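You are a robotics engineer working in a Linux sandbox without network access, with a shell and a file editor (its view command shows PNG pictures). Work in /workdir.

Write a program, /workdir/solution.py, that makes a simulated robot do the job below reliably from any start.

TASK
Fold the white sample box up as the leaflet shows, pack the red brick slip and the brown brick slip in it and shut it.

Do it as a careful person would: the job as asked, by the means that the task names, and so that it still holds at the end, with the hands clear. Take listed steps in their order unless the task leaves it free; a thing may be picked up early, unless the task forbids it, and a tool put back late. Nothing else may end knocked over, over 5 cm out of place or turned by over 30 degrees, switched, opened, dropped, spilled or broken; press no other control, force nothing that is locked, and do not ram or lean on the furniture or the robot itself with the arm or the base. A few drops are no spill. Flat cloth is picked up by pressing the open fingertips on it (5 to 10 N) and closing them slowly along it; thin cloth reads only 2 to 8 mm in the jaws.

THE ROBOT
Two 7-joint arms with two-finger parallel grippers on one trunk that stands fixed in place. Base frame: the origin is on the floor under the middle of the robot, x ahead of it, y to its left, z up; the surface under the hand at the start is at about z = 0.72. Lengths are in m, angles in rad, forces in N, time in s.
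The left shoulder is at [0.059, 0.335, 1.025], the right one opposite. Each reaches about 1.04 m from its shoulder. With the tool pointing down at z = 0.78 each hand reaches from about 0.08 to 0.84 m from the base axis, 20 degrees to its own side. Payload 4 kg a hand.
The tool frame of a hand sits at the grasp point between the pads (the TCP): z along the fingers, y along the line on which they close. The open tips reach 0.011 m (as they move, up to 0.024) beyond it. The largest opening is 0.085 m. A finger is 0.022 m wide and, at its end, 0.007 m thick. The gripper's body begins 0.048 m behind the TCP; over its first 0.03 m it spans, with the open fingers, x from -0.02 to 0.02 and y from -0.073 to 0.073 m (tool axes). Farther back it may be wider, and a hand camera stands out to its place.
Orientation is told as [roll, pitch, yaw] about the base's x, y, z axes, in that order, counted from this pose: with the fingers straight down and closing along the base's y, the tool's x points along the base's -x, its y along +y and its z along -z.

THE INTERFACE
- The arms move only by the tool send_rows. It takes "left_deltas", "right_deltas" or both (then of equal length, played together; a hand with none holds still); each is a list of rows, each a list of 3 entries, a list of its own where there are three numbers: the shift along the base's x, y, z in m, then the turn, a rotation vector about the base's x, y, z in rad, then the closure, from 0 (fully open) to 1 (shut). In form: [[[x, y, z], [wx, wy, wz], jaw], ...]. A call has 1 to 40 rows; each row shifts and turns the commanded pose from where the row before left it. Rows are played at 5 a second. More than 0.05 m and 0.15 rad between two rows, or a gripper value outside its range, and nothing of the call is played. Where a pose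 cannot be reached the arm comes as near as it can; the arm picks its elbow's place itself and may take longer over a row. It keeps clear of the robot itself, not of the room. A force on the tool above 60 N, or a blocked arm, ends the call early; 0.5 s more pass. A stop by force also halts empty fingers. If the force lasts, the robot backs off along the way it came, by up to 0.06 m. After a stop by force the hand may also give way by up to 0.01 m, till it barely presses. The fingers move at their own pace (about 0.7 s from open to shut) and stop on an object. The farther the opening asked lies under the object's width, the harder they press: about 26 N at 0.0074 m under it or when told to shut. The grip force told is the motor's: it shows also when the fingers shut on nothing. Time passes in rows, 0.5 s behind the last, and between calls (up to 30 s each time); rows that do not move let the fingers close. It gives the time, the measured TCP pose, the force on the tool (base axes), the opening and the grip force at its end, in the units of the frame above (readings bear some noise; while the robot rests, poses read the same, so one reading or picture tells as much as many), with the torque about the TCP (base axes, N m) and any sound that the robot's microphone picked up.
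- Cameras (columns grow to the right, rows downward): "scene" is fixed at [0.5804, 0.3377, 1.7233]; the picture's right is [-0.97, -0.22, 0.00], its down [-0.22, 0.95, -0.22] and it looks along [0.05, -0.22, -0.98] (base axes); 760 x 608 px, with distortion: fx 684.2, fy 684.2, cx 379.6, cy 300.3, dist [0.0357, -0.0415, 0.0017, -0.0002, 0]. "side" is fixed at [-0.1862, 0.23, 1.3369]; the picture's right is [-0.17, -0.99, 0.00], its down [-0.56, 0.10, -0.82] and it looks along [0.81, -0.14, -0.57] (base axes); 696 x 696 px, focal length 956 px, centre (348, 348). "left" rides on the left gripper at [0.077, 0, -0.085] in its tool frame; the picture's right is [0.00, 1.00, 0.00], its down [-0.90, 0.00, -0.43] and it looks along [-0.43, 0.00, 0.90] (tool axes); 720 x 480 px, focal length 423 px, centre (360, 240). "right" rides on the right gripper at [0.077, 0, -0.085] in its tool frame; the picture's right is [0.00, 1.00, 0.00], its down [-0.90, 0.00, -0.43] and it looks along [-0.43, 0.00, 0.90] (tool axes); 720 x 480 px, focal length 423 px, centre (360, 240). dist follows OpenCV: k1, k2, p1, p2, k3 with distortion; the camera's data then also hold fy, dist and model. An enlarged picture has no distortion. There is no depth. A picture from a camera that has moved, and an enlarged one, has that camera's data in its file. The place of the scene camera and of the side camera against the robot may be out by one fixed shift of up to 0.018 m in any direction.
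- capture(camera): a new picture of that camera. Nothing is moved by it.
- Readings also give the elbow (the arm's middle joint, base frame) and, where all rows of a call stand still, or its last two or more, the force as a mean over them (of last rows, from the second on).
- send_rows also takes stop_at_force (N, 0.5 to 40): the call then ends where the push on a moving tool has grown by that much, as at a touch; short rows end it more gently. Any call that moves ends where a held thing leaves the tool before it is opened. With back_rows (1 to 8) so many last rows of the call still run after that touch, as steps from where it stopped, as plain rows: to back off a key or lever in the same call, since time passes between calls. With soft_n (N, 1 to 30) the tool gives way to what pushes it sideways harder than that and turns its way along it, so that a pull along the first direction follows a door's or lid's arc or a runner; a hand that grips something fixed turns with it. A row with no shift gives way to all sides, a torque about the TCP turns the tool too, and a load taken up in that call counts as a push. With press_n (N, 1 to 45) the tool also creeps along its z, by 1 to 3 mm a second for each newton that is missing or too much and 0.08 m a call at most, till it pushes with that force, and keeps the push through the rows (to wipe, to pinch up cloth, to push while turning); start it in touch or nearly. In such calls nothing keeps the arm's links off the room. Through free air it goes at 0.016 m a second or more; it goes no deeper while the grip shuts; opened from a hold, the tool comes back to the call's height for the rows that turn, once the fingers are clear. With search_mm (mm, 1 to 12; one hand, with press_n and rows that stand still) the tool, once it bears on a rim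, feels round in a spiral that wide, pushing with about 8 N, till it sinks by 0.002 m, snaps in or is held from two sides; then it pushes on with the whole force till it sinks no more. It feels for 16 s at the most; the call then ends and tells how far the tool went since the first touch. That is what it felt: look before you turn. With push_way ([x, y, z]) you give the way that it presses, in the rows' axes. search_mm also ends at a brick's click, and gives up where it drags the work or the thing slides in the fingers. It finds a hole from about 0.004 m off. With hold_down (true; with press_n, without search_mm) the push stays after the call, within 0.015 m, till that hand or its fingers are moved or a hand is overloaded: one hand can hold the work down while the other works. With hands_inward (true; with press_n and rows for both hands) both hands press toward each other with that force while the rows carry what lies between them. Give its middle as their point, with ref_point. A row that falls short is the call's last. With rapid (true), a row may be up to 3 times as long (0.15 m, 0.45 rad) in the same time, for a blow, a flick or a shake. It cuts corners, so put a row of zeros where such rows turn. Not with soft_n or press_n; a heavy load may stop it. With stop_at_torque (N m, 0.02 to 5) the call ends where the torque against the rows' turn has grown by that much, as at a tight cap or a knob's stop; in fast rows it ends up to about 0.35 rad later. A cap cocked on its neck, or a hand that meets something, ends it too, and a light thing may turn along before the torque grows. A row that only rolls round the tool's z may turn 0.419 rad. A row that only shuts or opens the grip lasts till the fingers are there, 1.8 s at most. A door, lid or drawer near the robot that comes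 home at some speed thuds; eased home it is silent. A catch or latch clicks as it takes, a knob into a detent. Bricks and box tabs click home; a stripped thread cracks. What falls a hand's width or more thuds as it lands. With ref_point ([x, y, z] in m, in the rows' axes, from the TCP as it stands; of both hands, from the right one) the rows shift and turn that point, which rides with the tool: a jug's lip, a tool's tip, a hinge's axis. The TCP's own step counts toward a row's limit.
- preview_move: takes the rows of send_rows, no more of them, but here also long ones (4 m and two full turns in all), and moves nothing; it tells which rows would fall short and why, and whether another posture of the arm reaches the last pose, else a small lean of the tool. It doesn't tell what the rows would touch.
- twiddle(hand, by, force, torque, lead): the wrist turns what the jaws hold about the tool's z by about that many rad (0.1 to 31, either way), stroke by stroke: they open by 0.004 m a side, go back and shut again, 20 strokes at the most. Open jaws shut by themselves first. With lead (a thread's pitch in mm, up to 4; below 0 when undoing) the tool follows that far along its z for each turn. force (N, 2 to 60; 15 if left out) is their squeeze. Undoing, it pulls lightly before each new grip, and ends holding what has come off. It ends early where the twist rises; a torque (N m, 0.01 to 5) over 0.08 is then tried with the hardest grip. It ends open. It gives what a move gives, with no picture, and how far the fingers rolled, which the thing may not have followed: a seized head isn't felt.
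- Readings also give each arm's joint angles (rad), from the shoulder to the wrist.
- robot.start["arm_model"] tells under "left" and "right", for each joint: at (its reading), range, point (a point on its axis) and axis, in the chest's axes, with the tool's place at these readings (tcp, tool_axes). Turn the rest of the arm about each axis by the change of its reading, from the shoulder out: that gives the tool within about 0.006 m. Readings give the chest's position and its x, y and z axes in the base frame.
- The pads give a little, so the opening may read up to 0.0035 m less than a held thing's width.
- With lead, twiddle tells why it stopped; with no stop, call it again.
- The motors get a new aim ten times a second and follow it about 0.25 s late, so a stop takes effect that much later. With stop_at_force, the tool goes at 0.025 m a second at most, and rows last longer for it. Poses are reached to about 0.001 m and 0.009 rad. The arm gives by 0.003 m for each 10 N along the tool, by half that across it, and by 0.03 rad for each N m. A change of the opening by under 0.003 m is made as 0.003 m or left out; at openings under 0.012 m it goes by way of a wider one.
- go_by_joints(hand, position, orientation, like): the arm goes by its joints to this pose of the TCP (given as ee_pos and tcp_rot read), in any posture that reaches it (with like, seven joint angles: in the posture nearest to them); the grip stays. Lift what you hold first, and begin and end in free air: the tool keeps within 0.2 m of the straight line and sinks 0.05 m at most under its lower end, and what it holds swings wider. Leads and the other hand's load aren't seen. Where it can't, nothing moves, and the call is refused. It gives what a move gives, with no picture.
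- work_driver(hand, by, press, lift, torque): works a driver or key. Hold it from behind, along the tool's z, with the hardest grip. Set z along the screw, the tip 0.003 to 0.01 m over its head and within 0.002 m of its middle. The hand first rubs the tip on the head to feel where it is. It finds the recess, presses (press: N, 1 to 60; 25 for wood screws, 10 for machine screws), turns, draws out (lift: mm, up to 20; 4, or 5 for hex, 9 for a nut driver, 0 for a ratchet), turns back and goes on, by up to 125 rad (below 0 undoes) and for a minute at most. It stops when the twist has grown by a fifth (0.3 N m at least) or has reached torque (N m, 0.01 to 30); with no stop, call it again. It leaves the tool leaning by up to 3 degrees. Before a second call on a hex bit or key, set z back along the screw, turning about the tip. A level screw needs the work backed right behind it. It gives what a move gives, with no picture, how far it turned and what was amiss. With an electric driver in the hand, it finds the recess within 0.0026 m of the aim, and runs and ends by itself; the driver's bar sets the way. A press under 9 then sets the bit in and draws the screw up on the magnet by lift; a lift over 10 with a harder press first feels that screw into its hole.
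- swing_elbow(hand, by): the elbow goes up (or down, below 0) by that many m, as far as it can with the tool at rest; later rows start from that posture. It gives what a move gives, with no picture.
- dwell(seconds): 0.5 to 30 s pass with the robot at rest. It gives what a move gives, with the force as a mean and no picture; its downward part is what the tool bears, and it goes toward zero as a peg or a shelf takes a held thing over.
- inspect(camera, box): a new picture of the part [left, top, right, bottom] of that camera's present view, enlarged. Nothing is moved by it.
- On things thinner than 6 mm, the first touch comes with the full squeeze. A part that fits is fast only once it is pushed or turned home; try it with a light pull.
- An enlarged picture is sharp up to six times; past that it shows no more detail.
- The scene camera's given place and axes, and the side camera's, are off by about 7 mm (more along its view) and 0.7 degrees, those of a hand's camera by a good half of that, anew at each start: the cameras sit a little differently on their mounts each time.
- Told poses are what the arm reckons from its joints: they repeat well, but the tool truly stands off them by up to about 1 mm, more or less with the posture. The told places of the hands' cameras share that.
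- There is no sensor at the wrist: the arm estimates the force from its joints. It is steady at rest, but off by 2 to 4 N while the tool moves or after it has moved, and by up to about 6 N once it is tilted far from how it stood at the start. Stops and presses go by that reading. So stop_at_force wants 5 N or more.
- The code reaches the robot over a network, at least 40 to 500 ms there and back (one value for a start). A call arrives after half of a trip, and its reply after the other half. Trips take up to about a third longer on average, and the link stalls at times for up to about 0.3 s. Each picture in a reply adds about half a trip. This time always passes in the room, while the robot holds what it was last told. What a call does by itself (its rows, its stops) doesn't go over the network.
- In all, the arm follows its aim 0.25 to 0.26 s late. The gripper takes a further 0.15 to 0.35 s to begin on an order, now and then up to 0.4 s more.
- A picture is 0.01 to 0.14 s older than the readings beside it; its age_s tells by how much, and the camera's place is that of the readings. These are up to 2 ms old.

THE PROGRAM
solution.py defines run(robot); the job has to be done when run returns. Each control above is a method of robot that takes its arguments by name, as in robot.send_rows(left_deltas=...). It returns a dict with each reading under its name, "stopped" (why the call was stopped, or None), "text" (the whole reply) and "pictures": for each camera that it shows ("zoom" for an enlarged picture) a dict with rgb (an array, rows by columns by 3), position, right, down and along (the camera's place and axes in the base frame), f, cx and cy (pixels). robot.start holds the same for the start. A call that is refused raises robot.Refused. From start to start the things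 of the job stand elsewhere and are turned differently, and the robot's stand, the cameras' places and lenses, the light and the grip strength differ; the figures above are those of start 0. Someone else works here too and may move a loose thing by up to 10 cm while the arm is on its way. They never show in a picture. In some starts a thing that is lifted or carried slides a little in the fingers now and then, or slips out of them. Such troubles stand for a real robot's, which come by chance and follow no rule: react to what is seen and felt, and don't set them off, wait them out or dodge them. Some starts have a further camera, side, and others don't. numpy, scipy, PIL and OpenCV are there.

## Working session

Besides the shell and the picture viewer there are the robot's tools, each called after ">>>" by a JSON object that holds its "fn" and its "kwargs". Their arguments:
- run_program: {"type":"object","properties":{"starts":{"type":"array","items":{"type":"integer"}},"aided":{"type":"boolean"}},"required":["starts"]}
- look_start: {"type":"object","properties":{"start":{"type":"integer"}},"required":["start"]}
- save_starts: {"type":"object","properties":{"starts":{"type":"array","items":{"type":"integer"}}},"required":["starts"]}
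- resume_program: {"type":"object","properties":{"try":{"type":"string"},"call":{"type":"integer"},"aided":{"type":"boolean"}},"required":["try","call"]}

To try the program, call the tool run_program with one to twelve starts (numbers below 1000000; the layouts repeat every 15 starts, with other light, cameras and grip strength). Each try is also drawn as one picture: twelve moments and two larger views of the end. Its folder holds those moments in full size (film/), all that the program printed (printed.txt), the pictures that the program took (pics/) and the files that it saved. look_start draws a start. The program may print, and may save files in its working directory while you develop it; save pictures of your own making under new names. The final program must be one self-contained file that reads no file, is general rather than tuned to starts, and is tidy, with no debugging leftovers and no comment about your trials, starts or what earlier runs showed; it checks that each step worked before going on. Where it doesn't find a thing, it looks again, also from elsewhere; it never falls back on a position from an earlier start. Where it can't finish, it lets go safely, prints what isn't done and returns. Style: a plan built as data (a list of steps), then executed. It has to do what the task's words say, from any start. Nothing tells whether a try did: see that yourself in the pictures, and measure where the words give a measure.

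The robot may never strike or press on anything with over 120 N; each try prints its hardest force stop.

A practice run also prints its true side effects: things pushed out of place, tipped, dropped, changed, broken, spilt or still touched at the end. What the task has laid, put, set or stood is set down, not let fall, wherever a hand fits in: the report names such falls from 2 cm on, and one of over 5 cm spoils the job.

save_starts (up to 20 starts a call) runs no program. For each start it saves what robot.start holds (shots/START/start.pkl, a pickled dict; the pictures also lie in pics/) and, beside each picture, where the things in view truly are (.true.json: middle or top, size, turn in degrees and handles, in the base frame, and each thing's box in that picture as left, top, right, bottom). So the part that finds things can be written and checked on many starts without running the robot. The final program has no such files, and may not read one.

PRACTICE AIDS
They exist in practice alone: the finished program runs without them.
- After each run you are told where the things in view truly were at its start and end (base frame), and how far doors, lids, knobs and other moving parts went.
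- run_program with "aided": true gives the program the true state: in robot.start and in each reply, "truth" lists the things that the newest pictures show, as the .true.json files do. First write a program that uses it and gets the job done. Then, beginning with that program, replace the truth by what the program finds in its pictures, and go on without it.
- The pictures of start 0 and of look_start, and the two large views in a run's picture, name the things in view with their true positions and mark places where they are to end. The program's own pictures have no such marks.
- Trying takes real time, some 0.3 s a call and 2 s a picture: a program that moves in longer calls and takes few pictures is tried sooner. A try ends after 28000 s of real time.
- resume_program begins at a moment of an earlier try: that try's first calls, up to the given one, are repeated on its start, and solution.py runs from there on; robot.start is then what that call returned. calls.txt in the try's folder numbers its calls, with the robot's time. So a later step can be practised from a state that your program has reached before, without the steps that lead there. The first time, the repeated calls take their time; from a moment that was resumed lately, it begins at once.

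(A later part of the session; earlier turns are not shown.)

```bash
cd /workdir; sed -n 1,320p dev/job.py
```

```text
# ---------------------------------------------------------------- the job

WORK_ZONES = [(162, -40, 40), (145, -125, 125), (45, -200, 0)]
LID_PLACE, LID_YAW = vec(565, 110, TABLE), -70.0
LID_SPOTS = [(x, y) for x in (-115, 115) for y in (178, 202)] + [(-12, 289), (12, 289)]
WALL_EDGE = (-74.3, 42.3)
GUIDE_LINES = (-61.2, -59.7, -62.2, -58.5, -61.2)


def felt(offset):
    """How far out an edge was felt from its place; a finger that got far beyond that has met none."""
    return offset if offset > -7 else 0.0


class Job(Watcher):

    # -- folding

    def pushing(self, hand, pose, force):
        """What to aim at for the hand to stand at a pose while it pushes with a force."""
        offset = self.arms.give(hand) @ force
        return shifted(pose, offset * min(1, MOST_OFFSET / max(np.linalg.norm(offset), 1)))

    def follow(self, holder):
        """The box goes with the finger that holds it."""
        now = self.arms.pose(holder)[:3]
        self.box.origin[:2] += (now - self.held_at)[:2]
        self.held_at = now

    def edge_stances(self, out):
        """Ways to stand the shut fingers against an edge that faces out."""
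        across = np.cross(UP, out)
        facing = np.degrees(np.arctan2(out[1], out[0]))
        return stances([across * a + out for a in range(-27, 28, 3)], (facing, facing + 180))

    def take_hold(self, hand, start, hold, force, then=()):
        """Brings the working hand to its start and presses the box down with the other."""
        holder = other(hand)
        self.approach({hand: start, holder: shifted(hold, HOVER * UP)})
        self.arms.settle(*HANDS)
        press = [hold, self.pushing(holder, hold, force / 2), self.pushing(holder, hold, force)]
        self.arms.move({holder: press, hand: list(then) or [start] * 3}, step=9)
        self.held_at = hold[:3].copy()
        self.follow(holder)

    def release(self, holder):
        self.follow(holder)
        pose = self.arms.pose(holder)
        self.arms.move({holder: [pose, shifted(pose, HOVER * UP)]}, step=15)

    def raise_flap(self, name, reach, first, along, grip, spots, bends):
        """Lifts a flat flap by its edge and pushes it on through the given bends.

        A bend: where the leading corner of the fingers is (out from the hinge, up) and how it pushes (inward, up).
        """
        box, arms = self.box, self.arms
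        _, flat_out, distance, _ = PANELS[name]
        out = box.way(*flat_out)
        root = vec(*flat_out) * distance + vec(*along)
        lead, ground = FINGER_WIDTH / 2, 0.0

        def point(s, z):
            return box.at(*root, z + ground) + out * (s + lead)

        def stroke(s, z, inward=0.0, upward=0.0):
            return self.pushing(hand, placed(stance, point(s, z)), upward * UP - inward * out)

        def by_edge(radius, angle, below, squeeze):
            c, s = np.cos(np.radians(angle)), np.sin(np.radians(angle))
            bend = CREASE / radius * min(angle / 18, 1)
            return stroke(reach + radius * (c - 1) + 1.5 * s, max(1.5 + radius * s - 1.5 * c - below, 0),
                          squeeze * c + bend * s, bend * c - squeeze * s)

        keys = [(reach + 8, 2), (0, reach - 12), bends[-1][:2]]
        work = self.edge_stances(out)[:, None] + [np.r_[point(s, z), 0, 0, 0, 0] for s, z in keys]
        hand, way, (hold,) = self.share(work, [box.at(*spot, CARD) for spot in spots], [box, box.folded({name: 90})])
        holder, stance = other(hand), way[0]
        lead = -(tip_corners(stance) @ out).min()
        land = placed(stance, point(reach + 7, lowest(stance)))
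        self.take_hold(hand, shifted(land, HOVER * UP), hold, grip / 4 * out - 42 * UP,
                       [shifted(land, 4 * UP), land, shifted(land, -4 * UP)])
        ground = arms.pose(hand)[2] - TABLE
        arms.move({hand: [stroke(reach + 1, 0, 2, -4), stroke(reach, 0, grip, -3)]}, step=5)
        self.follow(holder)
        root += vec(*flat_out) * felt((arms.pose(hand)[:3] - point(reach, 0)) @ out)
        arms.move({hand: [by_edge(first, angle, 0, grip) for angle in (7, 15, 24, 34)]}, step=6)
        self.follow(holder)
        below, squeeze = first * np.sin(np.radians(10)), grip * 0.85 * first / reach
        way = [stroke(reach + 7, first / 2), stroke(reach + 7, 2), stroke(reach + 3, 0, 0, -2), stroke(reach, 0, squeeze, -2)]
        for angle in (14, 22, 31, 41, 53, 65, 77, 90):
            slide = max(angle - 41, 0) / 49
            way.append(by_edge(reach, angle, below + (0.3 * min(reach, 55) - below) * slide, squeeze * max(1 - angle / 75, 0)))
        way += [stroke(*bend) for bend in bends]
        arms.move({hand: way + way[-1:]}, step=8)
        self.follow(holder)
        return hand, stroke

    def fold_flap(self, name, reach, along, grip, spots, end, stiffest=CREASE):
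        """Bends a flap so far over that it springs back to stand up."""
        radius = 0.74 * reach

        def bend(angle, share=1.0):
            c, s = np.cos(np.radians(angle)), np.sin(np.radians(angle))
            push = share * np.interp(angle, (132, 148), (CREASE, stiffest)) / radius
            return radius * c + 1.5 * s, 1.5 + radius * s - 1.5 * c, push * s, push * c

        bends = [bend(angle) for angle in np.linspace(90, end, int((end - 90) / 9) + 1)[1:]]
        hand, stroke = self.raise_flap(name, reach, reach, along, grip, spots, bends)
        back = [stroke(*bend(angle, 0)) for angle in np.linspace(end - 15, 70, 7)]
        self.arms.move({hand: back + [stroke(reach * 0.6, reach + 12)]}, step=8)
        self.release(other(hand))
        self.box.angles[name] = 0.547 * (end - 12)

    def fold_side(self, name):
        x = PANELS[name][1][0]
        self.make_room([(x * 129, -12), (x * 129, 12)])
        self.fold_flap(name, 39.5, (0, 0), 21, [(-x * a, 0) for a in (0, 25)], 163, 950)

    def sweep(self, name, stance, angles):
        """Places for the fingers that hold an ear at these angles."""
        _, flat_out, distance, outline = PANELS[name]
        axes = tool_axes(stance)
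        outside = [(i * 11, j * half, -up) for i in (-1, 1) for j in (-1, 1) for half, up in ((7, 0), (14, 6), (19, 25))]
        outside = vec(*outside) @ axes.T
        poses = []
        for angle in angles:
            shape = self.box.folded({name: angle})
            rotation, _ = shape.frames()[name]
            root = shape.on(name, (np.sign(outline[0][0]) * 100, flat_out[1] * distance))
            ahead, normal = rotation[:, 1] * flat_out[1], -rotation[:, 2]
            wanted = (TABLE + 11 + lowest(stance), root @ ahead + 24 + 12 * axes[:, 2] @ ahead,
                      root @ normal + CARD / 2 - (outside @ normal).min())
            poses.append(placed(stance, np.linalg.solve([UP, ahead, normal], wanted)))
        return np.array(poses)

    def fold_ear(self, name):
        """Sweeps an ear far inward, and then sets its side, which has given way, upright again."""
        x, y = np.sign(PANELS[name][3][0][0]), PANELS[name][1][1]
        self.make_room([(x * 100, y * 95)])
        box, end = self.box, 163 + 3 * y
        leans = [box.way(x * a, y * b) for a in (-8, 0, 8) for b in (-8, 0, 8, 16, 24)]
        work = stances(leans, (box.yaw, box.yaw + 180))[:, None] + self.sweep(name, np.zeros(7), (-55, 60, 100, 130, end))
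        spots = [box.at(-x * a, -y * b, CARD) for a, b in ((-15, -10), (0, 0), (25, 20))]
        hand, way, (hold,) = self.share(work, spots, [box, box.folded({name: 90})], box.way(0, 16 * y))
        start = self.sweep(name, way[0], [box.angles[name] - 22])[0]
        self.take_hold(hand, shifted(start, 36 * UP), hold, -38 * UP, [shifted(start, 18 * UP), start, start])
        way = list(self.sweep(name, way[0], np.linspace(box.angles[name] - 10, end, 15)))
        self.arms.move({hand: way + way[-1:]}, step=9)
        back = list(self.sweep(name, way[0], np.linspace(end - 20, 60, 6)))
        around, beside, against = (placed(start, box.at(x * a, y * b, 24)) for a, b in ((112, 98), (112, 55), (94, 55)))
        upright = self.pushing(hand, against, box.way(-8 * x, 0))
        self.arms.move({hand: back + [around, beside, upright, upright, beside, shifted(beside, 30 * UP)]}, step=12)
        self.release(other(hand))
        box.angles[name] = 0.547 * (end - 12)

    def front_chain(self, front, top, inner, radius):
        """A point on the back of the inner wall, and the force there that keeps the creases so bent."""
        ways = [self.box.way(0, -np.cos(a), np.sin(a)) for a in np.radians(np.cumsum([front, top, inner]))]
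        axis = self.box.way(-1, 0)
        from_inner = radius * ways[2] + CARD / 2 * np.cross(ways[2], axis)
        from_front = 39.3 * ways[0] + 6.7 * ways[1] + from_inner
        moments = [1.2 * CREASE * min(front / 18, 1), 1.13 * CREASE * min(inner / 18, 1), 0]
        force = np.linalg.solve([np.cross(axis, from_front), np.cross(axis, from_inner), axis], moments)
        return self.box.at(0, -74, CARD / 2) + from_front, force * min(1, 20 / np.linalg.norm(force))

    def raise_front(self):
        self.make_room([(-12, -165), (12, -165)])
        box, arms = self.box, self.arms
        out = box.way(0, -1)
        # front wall, wall top, inner wall, how far the fingers end short of the edge, their lean
        lift = [(0, 4, 4, 0, 0), (0, 8, 8, 0, 0), (0, 13, 13, 0, 0), (0, 17, 18, 0, 0)]
        bends = [(0, 5, 6, 7, 0), (0, 11, 12, 7, 2), (0, 17, 19, 7, 6), (2, 17, 29, 7, 10),
                 (4, 17, 39, 7, 12), (6, 17, 51, 7, 13), (7, 17, 65, 8, 13), (7, 17, 80, 9, 12), (7, 17, 95, 9, 9),
                 (5, 17, 110, 9, 6), (3, 16, 125, 9, 3), (2, 15, 140, 9, 3), (1, 15, 152, 9, 3),
                 (2, 15, 120, 9, 0), (2, 12, 90, 9, 0)]

        def poses(stances, front, top, inner, short, lean):
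            stances = stances - np.r_[0, 0, 0, lean * out[:2], 0, 0]
            on_face = front + top + inner > 90 + lean
            point, force = self.front_chain(front, top, inner, 36.5 - short * on_face)
            if not on_face:
                point = point - short * turn(box.way(-1, 0), lean) @ UP
            leads = [min(tip_corners(stance), key=lambda corner: corner @ (out + UP / 4)) for stance in stances]
            stances[:, :3] = point - leads + np.outer(leads @ box.way(1, 0), box.way(1, 0))
            return stances, force

        stances = self.edge_stances(out)
        work = np.stack([poses(stances, *bends[i])[0] for i in (0, 6, -1)], 1)
        spots = [box.at(x, y, CARD) for x in (-15, 0, 15) for y in (40, 58)]
        hand, way, (hold,) = self.share(work, spots, [box, box.folded({"front wall": 90, "inner wall": 90})])
        holder, stance = other(hand), way[0]
        lead = -(tip_corners(stance) @ out).min()
        land = placed(stance, box.at(0, -156.5 - lead - 7, lowest(stance)))
        self.take_hold(hand, shifted(land, HOVER * UP), hold, 5 * out - 42 * UP, [shifted(land, 4 * UP), land, shifted(land, -4 * UP)])
        land[2] = arms.pose(hand)[2]
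        edge = shifted(land, -7 * out)
        arms.move({hand: [self.pushing(hand, shifted(edge, out), -2 * out - 4 * UP), self.pushing(hand, edge, -19 * out - 3 * UP)]}, step=5)
        self.follow(holder)
        error = out * felt((arms.pose(hand) - edge)[:3] @ out) + UP * (land[2] - lowest(stance) - TABLE)

        def stroke(bend):
            (pose,), force = poses(stance[None], *bend)
            return self.pushing(hand, shifted(pose, error), force)

        arms.move({hand: [stroke(bend) for bend in lift]}, step=6)
        arms.move({hand: [shifted(land, 20 * UP), shifted(land, 2 * UP), shifted(land, -2 * UP - 3 * out)]}, step=8)
        way = [stroke(bend) for bend in bends]
        arms.move({hand: way}, step=7)

        def apex(angle, squeeze, upward=0.0):
            c, s = np.cos(np.radians(angle)), np.sin(np.radians(angle))
            bend = CREASE / 40 * min(angle / 18, 1)
            pose = shifted(edge, box.way(0, 82.5 - 47.5 * c, 47.5 * s) + error * vec(1, 1, 0))
            return self.pushing(hand, pose, box.way(0, squeeze * c + bend * s, bend * c - squeeze * s + upward))

        behind = shifted(apex(0, 0), 12 * out)
        arms.move({hand: [shifted(behind, 28 * UP), shifted(behind, 3 * UP), apex(0, -6, -3), apex(0, 20, -3)]}, step=8)
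        arms.move({hand: [apex(angle, 20) for angle in (7, 15, 24, 34, 42)]}, step=6)
        arms.move({hand: [shifted(behind, 35 * UP), shifted(behind, 60 * UP)]}, step=12)
        self.release(holder)
        box.angles.update({"front wall": 16, "wall top": 6, "inner wall": 77})

    def roll_front(self):
        """Scoops the front up with open jaws, rolls it over the ears, squeezes it, and presses its tabs home."""
        box, arms = self.box, self.arms
        # the outer finger's end (y, z), the lean to the front, the gap, the push (inward, up)
        scoop = [(-142, 50, 18, 58, 0, 0), (-128, 8, 18, 58, 0, 0), (-115, 8, 18, 58, 3, 3), (-108, 20, 20, 58, 4, 5),
                 (-98, 29, 25, 58, 6, 4), (-89, 34, 32, 58, 7, 2), (-82, 36, 38, 58, 7, 0)]
        narrow = [(-81, 36, 38, 50, 7, 0), (-80, 36, 38, 42, 6, -1), (-79, 36, 38, 33, 6, -3)]
        roll = [(-78, 29, 30, 30, 3, -10), (-77, 24, 20, 28, 0, -12), (-76.5, 19, 9, 28, 0, -10), (-75.5, 16, 0, 26, 0, -6)]
        squeeze = [(-75.5, 18, 0, 18, 0, 0), (-70, 18, 0, 0, 0, 0)]

        def poses(stances, y, z, lean, gap, *_):
            middle = box.way(0, y + gap / 2 * np.cos(np.radians(lean)), z + gap / 2 * np.sin(np.radians(lean)))
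            return stances + np.r_[box.origin + middle, box.way(0, -lean)[:2], 0, gap]

        options = np.vstack([stances([box.way(side * x, 0) for x in range(-6, 25, 6)], (box.yaw, box.yaw + 180))
                             + np.r_[box.way(side * 30, 0), 0, 0, 0, 0] for side in (-1, 1)])
        work = np.stack([poses(options, *stage) for stage in (squeeze[-1], roll[2], scoop[0], scoop[-1])], 1)
        spots = [[box.at(x * 60, -71.5, 43), box.at(x * 60, -71.5, 65)] + [box.at(x * 130, -30, 130)] * 2 for x in (-1, 1)]
        holds = stances([box.way(x, y) for x in range(-35, 36, 7) for y in (0, 6)], box.yaw + np.arange(0, 360, 30))
        holds[:, 2] = [lowest(pose) for pose in holds]
        hand, way, (press, *_) = self.share(work, spots, [], holds=holds)
        spots = [box.at(x, y, CARD) for x in (-15, 0, 15) for y in (25, 45)]
        _, _, (hold,) = self.share(way[None], spots, [box.folded({"front wall": 0, "wall top": 0, "inner wall": 0})], hands=[hand])
        holder, stance = other(hand), way[0] - poses(np.zeros(7), *squeeze[-1])

        def strokes(stages):
            return [self.pushing(hand, poses(stance, *stage), box.way(0, *stage[4:])) for stage in stages]

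        self.take_hold(hand, strokes(scoop)[0], hold, -38 * UP)
        arms.move({hand: strokes(scoop[1:])}, step=8)
        self.follow(holder)
        narrowed = [arms.aim[hand]] + strokes(narrow)
        arms.move({hand: [pose for now, then in zip(narrowed, narrowed[1:]) for pose in (jaws_only(now, then[6]), then)]}, step=3)
        arms.move({hand: [pose for pose in strokes(roll) for _ in range(2)]}, step=3)
        if arms.pose(hand)[2] > TABLE + 33 or arms.width(hand) > 39:
            raise Failed("the inner wall has not come down behind the ears")
        self.follow(holder)
        arms.move({hand: [pose for pose in strokes(squeeze) for _ in range(4)]}, step=3)
        self.release(holder)
        grip = arms.aim[hand]
        press = shifted(press, box.way(0, box.local(arms.pose(hand)[:3])[1] - arms.width(hand) / 2 + 75.5))
        self.travel({holder: shifted(press, 10 * UP)}, TABLE + 70)
        arms.clicks = 0
        arms.move({holder: [press] + [self.pushing(holder, press, box.way(0, 7, -44))] * 2}, step=5)
        for again in range(3):
            if again:
                loose = gapped(arms.pose(hand), 17)
                arms.move({hand: [arms.pose(hand)] + [loose] * 4 + [gapped(grip, 17)] + [grip] * 5}, step=8)
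            arms.move({hand: [self.pushing(hand, shifted(grip, UP * (lowest(grip) - 10)), -22 * UP)] * 2}, step=4)
            if arms.clicks >= 2:
                break
        grip = arms.pose(hand)
        opened = gapped(grip, 26 if arms.clicks else 70)
        arms.move({holder: [shifted(press, 15 * UP)] + [shifted(press, 45 * UP)] * 4,
                   hand: [grip] + [opened] * 3 + [shifted(opened, 45 * UP)]}, step=15)
        if not arms.clicks:
            raise Failed("the tabs did not click home")
        box.angles.update({"left side": 88, "right side": 88, "left front ear": 90, "right front ear": 90,
                           "front wall": 89, "wall top": 80, "inner wall": 99})

    # -- moving things

    def slide(self, point, shift, force):
        """Presses a finger on a thing and draws it along the table."""
        presses = stances([(0, 0)], range(0, 360, 30)) + np.r_[point, 0, 0, 0, 0]
        hand, (press, end) = self.choose(np.stack([presses, presses + np.r_[shift, 0, 0, 0, 0]], 1), [self.box])
        self.approach({hand: shifted(press, HOVER * UP)}, [press, end])
        push = self.pushing(hand, end, force * (0.3 * unit(shift) - UP))
        self.arms.move({hand: [press, self.pushing(hand, press, -force * UP), push, push, end, shifted(end, HOVER * UP)]}, step=6)

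    def around(self, colour):
        """Points of all that stands up beside a slip."""
        return np.vstack([self.box.standing()] + [slip.edges() for name, slip in self.slips.items() if name != colour])

    def ways_to_carry(self, colour, goal):
        """Rows of poses that take a slip to a goal, low over the table, by the best grips that have room for the fingers."""
        slip, around = self.slips[colour], self.around(colour)
        line = np.linspace(slip.origin, goal.origin, 13)
        near = distances(around[:, :2], line[:, :2]) < 56 + np.linalg.norm(line[1] - line[0])
        line[:, 2] = np.where(near, around[:, 2:], TABLE + CARD).max(0, initial=TABLE + CARD) + 5
        walls = np.vstack([around - UP * down for down in (0, 12, 24)])
        firsts, lasts = (stances([(0, 0)], (thing.yaw, thing.yaw + 180))[:, 5] for thing in (slip, goal))
        for gap, offsets in itertools.product((66, 58), ((0,), (-18, 18))):
            ways = []
            for first, last, tilt, along in itertools.product(firsts, lasts, (0, -8, 8, -16, 16, -24, 24), offsets):
                yaws = np.interp(range(15), (1, 9), (first, last))
                points = np.vstack([slip.origin, line, goal.origin]) + heading(yaws) * along + UP * abs(tilt) / 5
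                way = np.c_[points, heading(yaws)[:, :2] * tilt, yaws, 0 * yaws]
                way[0] = gapped(shifted(way[0], 3.5 * UP), gap)
                if abs(last - first) < 200 and room_from(walls, posture("left", way[0])[0]) > -3:
                    ways.append(way)
            if ways:
                break
        return np.array(ways)

    def free_places(self, colour, reach, twist=0):
```

```bash
cd /workdir; sed -n 321,620p dev/job.py
```

```text
        """Places on the table around a slip, its edges at each, and how many mm each lacks of ample room."""
        table, slip = self.table, self.slips[colour]
        places = Grid(slip.origin, reach, reach / 25).points.reshape(-1, 3)
        edges = places[:, None] + Slip(vec(0, 0, 0), slip.yaw + twist).edges()
        inside, clear = (table.read(image, edges).min(1) for image in (table.inside, table.clear))
        free = (inside > 3) & (clear > 32) & (places[:, 1] > -260) & (np.linalg.norm(places[:, :2], axis=1) < 680)
        room = distances(edges[free][..., :2], np.vstack([self.around(colour), 1e4 * UP])[:, :2]).min((1, 2), initial=999)
        return places[free], edges[free], np.maximum([12 - inside[free], (45 - clear[free]) / 2, 40 - room], 0).sum(0)

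    def draw_clear(self, colour):
        """Slides a slip away from what leaves the fingers no room."""
        slip = self.slips[colour]
        places, _, lack = self.free_places(colour, 36)
        if not len(places):
            raise Failed(f"there is no room to take hold of the {colour} slip")
        shift = (places[np.argmin(lack + np.linalg.norm(places - slip.origin, axis=1) / 4)] - slip.origin) * (1, 1, 0)
        self.doubtful.add(colour)
        self.slide(slip.slabs()[0][1] + UP * Slip.HEIGHT / 2, shift, 14)
        self.slips[colour] = slip.moved(*shift[:2])

    def push_over(self, colour):
        """Pushes a slip that stands on its long edge, or leans on something from there, over onto its face."""
        arms, slip, around = self.arms, self.slips[colour], np.vstack([self.around(colour), 1e4 * vec(1, 0, 0)])
        upright, way = slip.face()[2] < 0.2, unit(slip.face() * (1, 1, 0))
        landings = slip.origin + np.outer((45, -45), way)
        room = np.minimum(distances(landings[:, :2], around[:, :2]).min(1), self.table.read(self.table.inside, landings))
        way = -way if upright and room[1] > room[0] else way
        line = slip.origin + np.outer(np.linspace(((slip.solids()[0] - slip.origin) @ way).min() - 19, 20, 9), way)
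        near = distances(line[:, :2], around[:, :2]).min(0) < 17
        line[:, 2] = around[near, 2].max(initial=TABLE + (37 if upright else 24)) + 3.5
        facing = np.degrees(np.arctan2(way[1], way[0]))
        hand, (start, end) = self.choose(stances([(0, 0)], (facing, facing + 180))[:, None] + np.pad(line[[0, -1]], ((0, 0), (0, 4))))
        self.travel({hand: shifted(start, 60 * UP), other(hand): self.aside(other(hand), [start, end])})
        arms.lower(hand, start)
        arms.move({hand: [placed(end, (*end[:2], arms.pose(hand)[2] + 1))]}, step=5, stop_at_force=14)
        arms.move({hand: [shifted(arms.aim[hand], 50 * UP - 8 * way)]}, step=15)
        self.slips[colour] = Slip(slip.origin + 25 * way, slip.yaw)

    def make_sure(self, colour):
        """Finds a slip; if it may have tipped, looks at it from both hands and lays it so that the jaws can take it."""
        self.seek_slip(colour)
        for _ in range(4 * (colour in self.doubtful)):
            near = self.slips.pop(colour)
            slip = self.slips[colour] = find_tilted_slip(self.overlook(near.edges(), 150), colour, near.origin)
            if abs(slip.face() @ slip.way(0, 1)) < 0.2:
                return self.doubtful.discard(colour)
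            self.push_over(colour)

    def grasp(self, colour, goal):
        """Takes hold of a slip; gives the hand, and its way to another slip, which is only thought of."""
        arms = self.arms
        for _ in range(5):
            self.make_sure(colour)
            slip, ways = self.slips[colour], self.ways_to_carry(colour, goal)
            if not len(ways):
                self.draw_clear(colour)
                continue
            hand, way = self.choose(ways)
            self.travel({hand: shifted(way[0], 90 * UP), other(hand): self.aside(other(hand), way)})
            score, seen = find_slip(self.view(hand), colour, slip, 60)
            twist = wrap(2 * (seen.yaw - slip.yaw)) / 2
            if score > 0.5 and (np.linalg.norm(seen.origin - slip.origin) > 10 or abs(twist) > 8):
                self.slips[colour] = seen
                continue
            del self.slips[colour]
            self.doubtful.add(colour)
            if score > 0.5:
                pick = swung(shifted(way[0], seen.origin - slip.origin), seen.origin, turn(UP, twist))
                arms.move({hand: [shifted(pick, UP * (seen.solids()[0][:, 2].max() + 5 - pick[2]).clip(28, 80))]})
                if arms.lower(hand, pick) < 6:
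                    arms.move({hand: [gapped(shifted(pick, -3 * UP), 0)] * 2}, insist=0)
                    if abs(arms.width(hand) - Slip.WIDTH) < 4:
                        return hand, np.array([arms.aim[hand], *way[1:]])
                self.let_go()
        raise Failed(f"the jaws could not get hold of the {colour} slip")

    def carry(self, colour, goal, opened):
        """Sets a slip down at a goal; where that is not free, or not where it was, the slip goes back."""
        arms = self.arms
        hand, (pick, *over, put) = self.grasp(colour, goal)
        arms.move({hand: [placed(pick, (*pick[:2], over[0][2]))] + over}, step=25, insist=0)
        moved = self.has_moved([self.view(hand), self.view("scene")])
        if abs(arms.width(hand) - Slip.WIDTH) > 4:
            raise Failed(f"the {colour} slip has left the jaws")
        if moved or arms.lower(hand, shifted(put, -4 * UP)) > 19:
            level = max(pose[2] for pose in over)
            arms.move({hand: [placed(pose, (*pose[:2], level)) for pose in over[::-1]]}, step=25, insist=0)
            raise Failed(f"the {colour} slip has no room where it is to go")
        if abs(arms.width(hand) - Slip.WIDTH) < 4:
            self.doubtful.discard(colour)
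        arms.settle(hand)
        free = gapped(shifted(arms.aim[hand], 4 * UP), opened)
        arms.move({hand: [free] * 3 + [shifted(free, 50 * UP)]}, step=15)

    def pack(self, colour):
        """Lays a slip in the box, from front to back, on the side away from the other slip."""
        for name in SLIPS:
            self.make_sure(name)
        if not self.packed(colour):
            side = -np.copysign(1, self.box.local(self.slips[SLIPS[colour == SLIPS[0]]].origin)[0])
            self.carry(colour, Slip(self.box.at(30 * side, 5, CARD), self.box.yaw + 90), 56)

    def push_aside(self, colour):
        """Spreads the jaws between a slip and the far side of the box, so that the fingers have room with the next one."""
        self.pack(colour)
        self.seek_slip(colour)
        box = self.box
        across = box.local(self.slips[colour].edges())[:, 0]
        side = -np.copysign(1, across.mean())
        middles = np.linspace(40 + max(side * across) / 2, 33, 6)
        way = [np.r_[box.at(side * x, 5, 10), 0, 0, 0, gap] for x, gap in zip(middles, (14, 30, 40, 48, 54, 59))]
        hand, way = self.choose(stances([(0, 0)], (box.yaw + 90, box.yaw - 90))[:, None] + way)
        self.approach({hand: shifted(way[0], 45 * UP)}, way)
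        self.arms.move({hand: [*way, way[-1], gapped(way[-1], 50), shifted(gapped(way[-1], 50), 45 * UP)]}, step=15)

    def packed(self, colour):
        """Whether a slip lies flat in the box, from front to back, clear of the other one and of where the lid's flaps go."""
        slip = self.slips.get(colour)
        if not slip or colour in self.doubtful or slip.face()[2] < 0.97:
            return False
        x, y, _ = self.box.local(slip.edges()).T
        return (abs(x).max() < 77 and -58 < y.min() and y.max() < 77 and np.ptp(x) < np.ptp(y)
                and sum(np.linalg.norm(thing.origin - slip.origin) < 40 for thing in self.slips.values()) == 1)

    def leeway(self, edges):
        """How far a slip with these edges lies from where the fingers have to go."""
        x, y, _ = np.moveaxis(self.box.local(edges), -1, 0)
        return np.min([np.max([abs(x) - wide, front - y, y - back], 0) for wide, front, back in WORK_ZONES], (0, -1))

    def clear_slips(self, margin):
        """Sets slips that are in the way down on the nearest free part of the table."""
        for colour in SLIPS:
            self.make_sure(colour)
            slip, options = self.slips[colour], []
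            for twist in range(-90, 90, 15) if self.leeway(slip.edges()) < margin else ():
                places, edges, lack = self.free_places(colour, 300, twist)
                leeway = self.leeway(edges)
                cost = np.linalg.norm(places - slip.origin, axis=1) + abs(twist) / 3 + 14 * (lack + np.maximum(30 - leeway, 0))
                options += [(cost[i], places[i], slip.yaw + twist) for i in np.flatnonzero((leeway > margin + 5) & (lack < 28))]
            if options:
                goal = Slip(*min(options, key=lambda option: option[0])[1:])
                self.carry(colour, goal, 66)
                self.slips[colour] = goal

    def faults(self, places, yaw, spots, room=36, border=5):
        """For each place of the box: how many mm it, and fingers at these spots, lack of table or of room."""
        table = self.table
        shape = Box((0, 0, TABLE), yaw, self.box.angles)
        fingers, card, floor = (places[:, None] * (1, 1, 0) + points for points in (
            np.array([shape.at(*spot) for spot in spots]), shape.edges()[::3], shape.on("floor", PANELS["floor"][3])))
        lacks = [9 - table.read(table.inside, fingers), border - table.read(table.inside, floor)]
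        if table.leaflet:
            lacks += [room - table.leaflet.distance(fingers), 7 - table.leaflet.distance(card)]
        return sum(np.maximum(lack.max(1), 0) for lack in lacks)

    def make_room(self, spots):
        """Clears the slips away, and slides the box under a finger if there is no room at these spots."""
        box = self.box
        places = Grid(box.origin, 60, 4).points.reshape(-1, 3)
        faults = self.faults(places, box.yaw, spots)
        shift = places[np.argmin(faults + np.linalg.norm(places - box.origin, axis=1) / 8)] - box.origin
        shift = shift * 1.1 + 3 * unit(shift) if faults[len(places) // 2] > faults.min() + 3 else 0 * shift
        self.clear_slips(np.linalg.norm(shift) / 2)
        if shift.any():
            self.slide(box.at(0, 20, CARD), shift, 24)
            self.box = box.moved(*shift[:2])
            self.look({})

    def draw_near(self):
        """Slides the packed box by its front wall to where both hands can work all around its lid."""
        box, arms = self.box, self.arms
        places, best = Grid(box.origin, 300, 10).points.reshape(-1, 3), (np.inf, None)
        for twist in range(-40, 41, 5):
            lid = places + box.moved(0, 0, twist).way(0, 182)
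            yaw = box.yaw + twist
            cost = ((((lid - LID_PLACE)[:, :2] / (35, 80)) ** 2).sum(1) + (wrap(yaw - LID_YAW) / 30) ** 2 + abs(twist) / 20
                    + 3 * self.faults(places, yaw, LID_SPOTS) + self.faults(places, yaw, LID_SPOTS, 110, 35) / 8
                    + self.faults((places + box.origin) / 2, yaw - twist / 2, [(0, 0)]))
            guides = self.guides(box.moved(0, 0, twist))[:, ::3]
            for i in np.argsort(cost)[:80:4]:
                shift = places[i] - box.origin
                awkward = min(self.rate("right", guides + np.r_[shift, 0, 0, 0, 0])[0].min(), 5)
                best = min(best, (cost[i] + 3 * awkward, box.moved(*shift[:2], twist)), key=lambda option: option[0])
        goal = best[1]
        work = [[np.r_[shape.at(0, -70.6, 26), 0, 0, yaw + shape.yaw - box.yaw, 28] for shape in (box, goal)]
                for yaw in stances([(0, 0)], (box.yaw, box.yaw + 180))[:, 5]]
        hand, (grip, end) = self.choose(np.array(work))
        self.approach({hand: shifted(grip, 30 * UP)}, [grip, end])
        arms.move({hand: [grip, gapped(grip, 0)]}, step=12)
        if not 5 < arms.width(hand) < 14:
            raise Failed("the jaws missed the front wall")
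        self.box = goal
        self.slips = {name: Slip(goal.at(*box.local(s.origin)), s.yaw + goal.yaw - box.yaw) for name, s in self.slips.items()}
        arms.move({hand: [gapped(end, 0)] * 3 + [end, shifted(end, 35 * UP)]}, step=12)

    # -- the lid

    def fold_lid_flap(self, name):
        """The lid's wings are pressed flat; its flap is left springy, since that is what keeps the lid shut."""
        x = PANELS[name][1][0]
        if x:
            self.fold_flap(name, 29.8, (0, 190), 25, [(-x * a, y) for a in (0, 12, 25) for y in (170, 190)], 172)
        else:
            self.fold_flap(name, 29.8, (0, 0), 25, [(0, 135), (0, 160)], 110)

    def crease_back(self):
        """Pinches the lid's flap and lifts the lid by it, straight, so that the crease behind the floor gives."""
        box, arms = self.box, self.arms

        def lifted(grip, angle):
            return swung(shifted(grip, box.way(0, angle / 60)), box.at(0, 74, CARD / 2), turn(box.way(1, 0), angle))

        grips = np.vstack([stances([box.way(lean, -3) for lean in range(-24, 25, 8)], (box.yaw, box.yaw + 180))
                           + np.r_[box.at(x, 250.7, 7), 0, 0, 0, 0] for x in (-20, 0, 20)])
        grips[:, 2] += [lowest(grip) for grip in grips]
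        work = np.array([[lifted(grip, angle) for angle in (0, 24, 48)] for grip in grips])
        spots = [slip.at(along, 0, Slip.HEIGHT) for slip in self.slips.values() for along in (-12, 12)]
        hand, (grip, *_), (hold,) = self.share(work, spots, [box])
        self.take_hold(hand, shifted(gapped(grip, 52), 34 * UP), hold, -22 * UP, [shifted(gapped(grip, 52), 17 * UP)] + [gapped(grip, 52)] * 2)
        arms.move({hand: [grip] * 3})
        arms.move({hand: [lifted(grip, angle) for angle in (12, 24, 36, 48, 48, 36, 24, 15)]}, step=16)
        free = gapped(lifted(grip, 15), 50)
        arms.move({hand: [free] * 3 + [shifted(free, -45 * tool_axes(free)[:, 2])]}, step=15)
        self.release(other(hand))
        box.angles["back wall"] = 15

    def guides(self, box):
        """Ways for the shut fingers to stand on the front wall, leaning out of the lid's way and rocked nearly upright."""
        line = GUIDE_LINES[len(self.tried)]
        standing = np.vstack([stances([box.way(lean, 0) for lean in range(-24, 25, 8)], (box.yaw + 90, box.yaw - 90))
                              + np.r_[box.at(x, line - FINGER_WIDTH / 2, WALL_EDGE[1]), 0, 0, 0, 0] for x in (-45, 45)])
        guides = np.array([[swung(shifted(pose, lowest(pose) * UP), box.at(0, *WALL_EDGE), turn(box.way(1, 0), lean))
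                            for lean in (28, 28, 17, 6)] for pose in standing])
        sweep = np.vstack([box.folded({"back wall": 90, "lid": angle}).edges() for angle in (20, 31, 42)])
        return guides[room_from(sweep[sweep[:, 2] > TABLE + 70], posture("left", guides[:, 0])[0]) > 2]

    def shut_lid(self):
        """One hand pushes the lid over; the other holds the box by its front wall and rocks the flap in behind that."""
        box, arms = self.box, self.arms
        out = box.way(0, 1)
        # back wall, lid, how far from the lid's end the fingers end, the push along the lid
        lift = [(15, 0, 30, 0), (15, 0, 30, 6), (23, 0, 30, 5), (32, 0, 30, 4), (42, 0, 30, 3), (54, 0, 30, 2), (66, 0, 30, 1),
                (78, 0, 30, 0), (90, 0, 30, 0), (90, 15, 32, 0)]
        if box.angles["back wall"] > 30:
            lift = [(box.angles["back wall"], max(box.angles["lid"], 1), 32, 0)]
        lower = [(90, 30, 42, 0), (90, 45, 60, 0), (90, 55, 70, 0), (90, 63, 73, 0), (90, 71, 73, 0)]
        tuck = [(90, 77, 70, 0), (90, 84, 66, 0)]
        home = [(90, 87, 50, 0), (90, 90, 40, 0)]

        def poses(stances, back, lid, short, squeeze):
            shape = box.folded({"back wall": back, "lid": lid})
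            rotation, _ = shape.frames()["lid"]
            poses = stances.copy()
            if lid:
                point = shape.on("lid", (0, 251.2 - short), -CARD / 2)
                leads = np.array([max(tip_corners(s), key=lambda c: c @ (rotation[:, 2] - out / 9)) for s in stances])
            else:
                point = shape.on("lid", (0, 252.7), -CARD / 2) - short * UP
                leads = np.array([min(tip_corners(s), key=lambda c: c @ (out + UP / 4)) for s in stances])
            poses[:, :3] += point - leads + np.outer(leads @ box.way(1, 0), box.way(1, 0))
            return poses, rotation[:, 2] * 180 / (138 - short) * min(back / 18, 1) - squeeze * rotation[:, 1]

        options = np.vstack([self.edge_stances(out) + np.r_[box.way(x, 0), 0, 0, 0, 0] for x in (-30, 0, 30)])
        work = np.stack([poses(options, *stage)[0] for stage in (lift[0], lower[0], lower[-1], tuck[-1])], 1)
        hand, way, guide = self.share(work, [np.zeros(3)], [], holds=self.guides(box))
        holder, stance = other(hand), way[0].copy()
        stance[:3] = box.way(box.local(stance[:3])[0], 0)

        def strokes(stages):
            return [self.pushing(hand, pose, force) for (pose,), force in (poses(stance[None], *stage) for stage in stages)]

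        self.take_hold(hand, shifted(way[0], 14 * out), guide[0], 6 * out - 22 * UP)
        arms.move({hand: strokes(lift + lower)}, step=12)
        arms.move({holder: [self.pushing(holder, pose, 2 * out - 22 * UP) for pose in guide[2:] for _ in range(2)]}, step=4)
        arms.move({hand: strokes(tuck)}, step=6)
        if arms.pose(hand)[2] > way[-1, 2] + 8 or arms.force(hand)[2] > 13:
            arms.move({hand: strokes(lower[::-1] + [(50, 25, 30, 0)])}, step=12)
            raise Failed("the lid's flap is stuck above the front wall")
        now = arms.pose(holder)
        arms.move({holder: [now, shifted(now, 8 * UP - 10 * out), shifted(now, 60 * UP - 70 * out)]}, step=15)
        shut = poses(stance[None], *home[-1])[0][0]
        arms.move({hand: strokes(home) + [self.pushing(hand, shut, -2 * out - 7 * UP)] * 2}, step=6)
        arms.move({hand: [shifted(arms.pose(hand), 8 * UP)]}, step=3)
        arms.move({hand: [shifted(arms.pose(hand), 60 * UP)]}, step=15)
        box.angles.update({"back wall": 90, "lid": 90, "lid flap": 90})

    def let_go(self):
        """Sets down what is held, and takes both hands off the work."""
        arms = self.arms
        arms.settle(*HANDS)
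        for hand in HANDS:
            pose, width = arms.pose(hand), arms.width(hand)
            if pose[6] == 0 and width > 40:
                arms.lower(hand, placed(pose, (*pose[:2], TABLE)))
                arms.settle(hand)
            if 1.5 < width < 70:
                arms.move({hand: [gapped(arms.aim[hand], width + 12)] * 3})
        arms.move({hand: [shifted(arms.aim[hand], UP * np.clip(TABLE + 110 - arms.aim[hand][2], 0, 70))] for hand in HANDS}, step=12)
```

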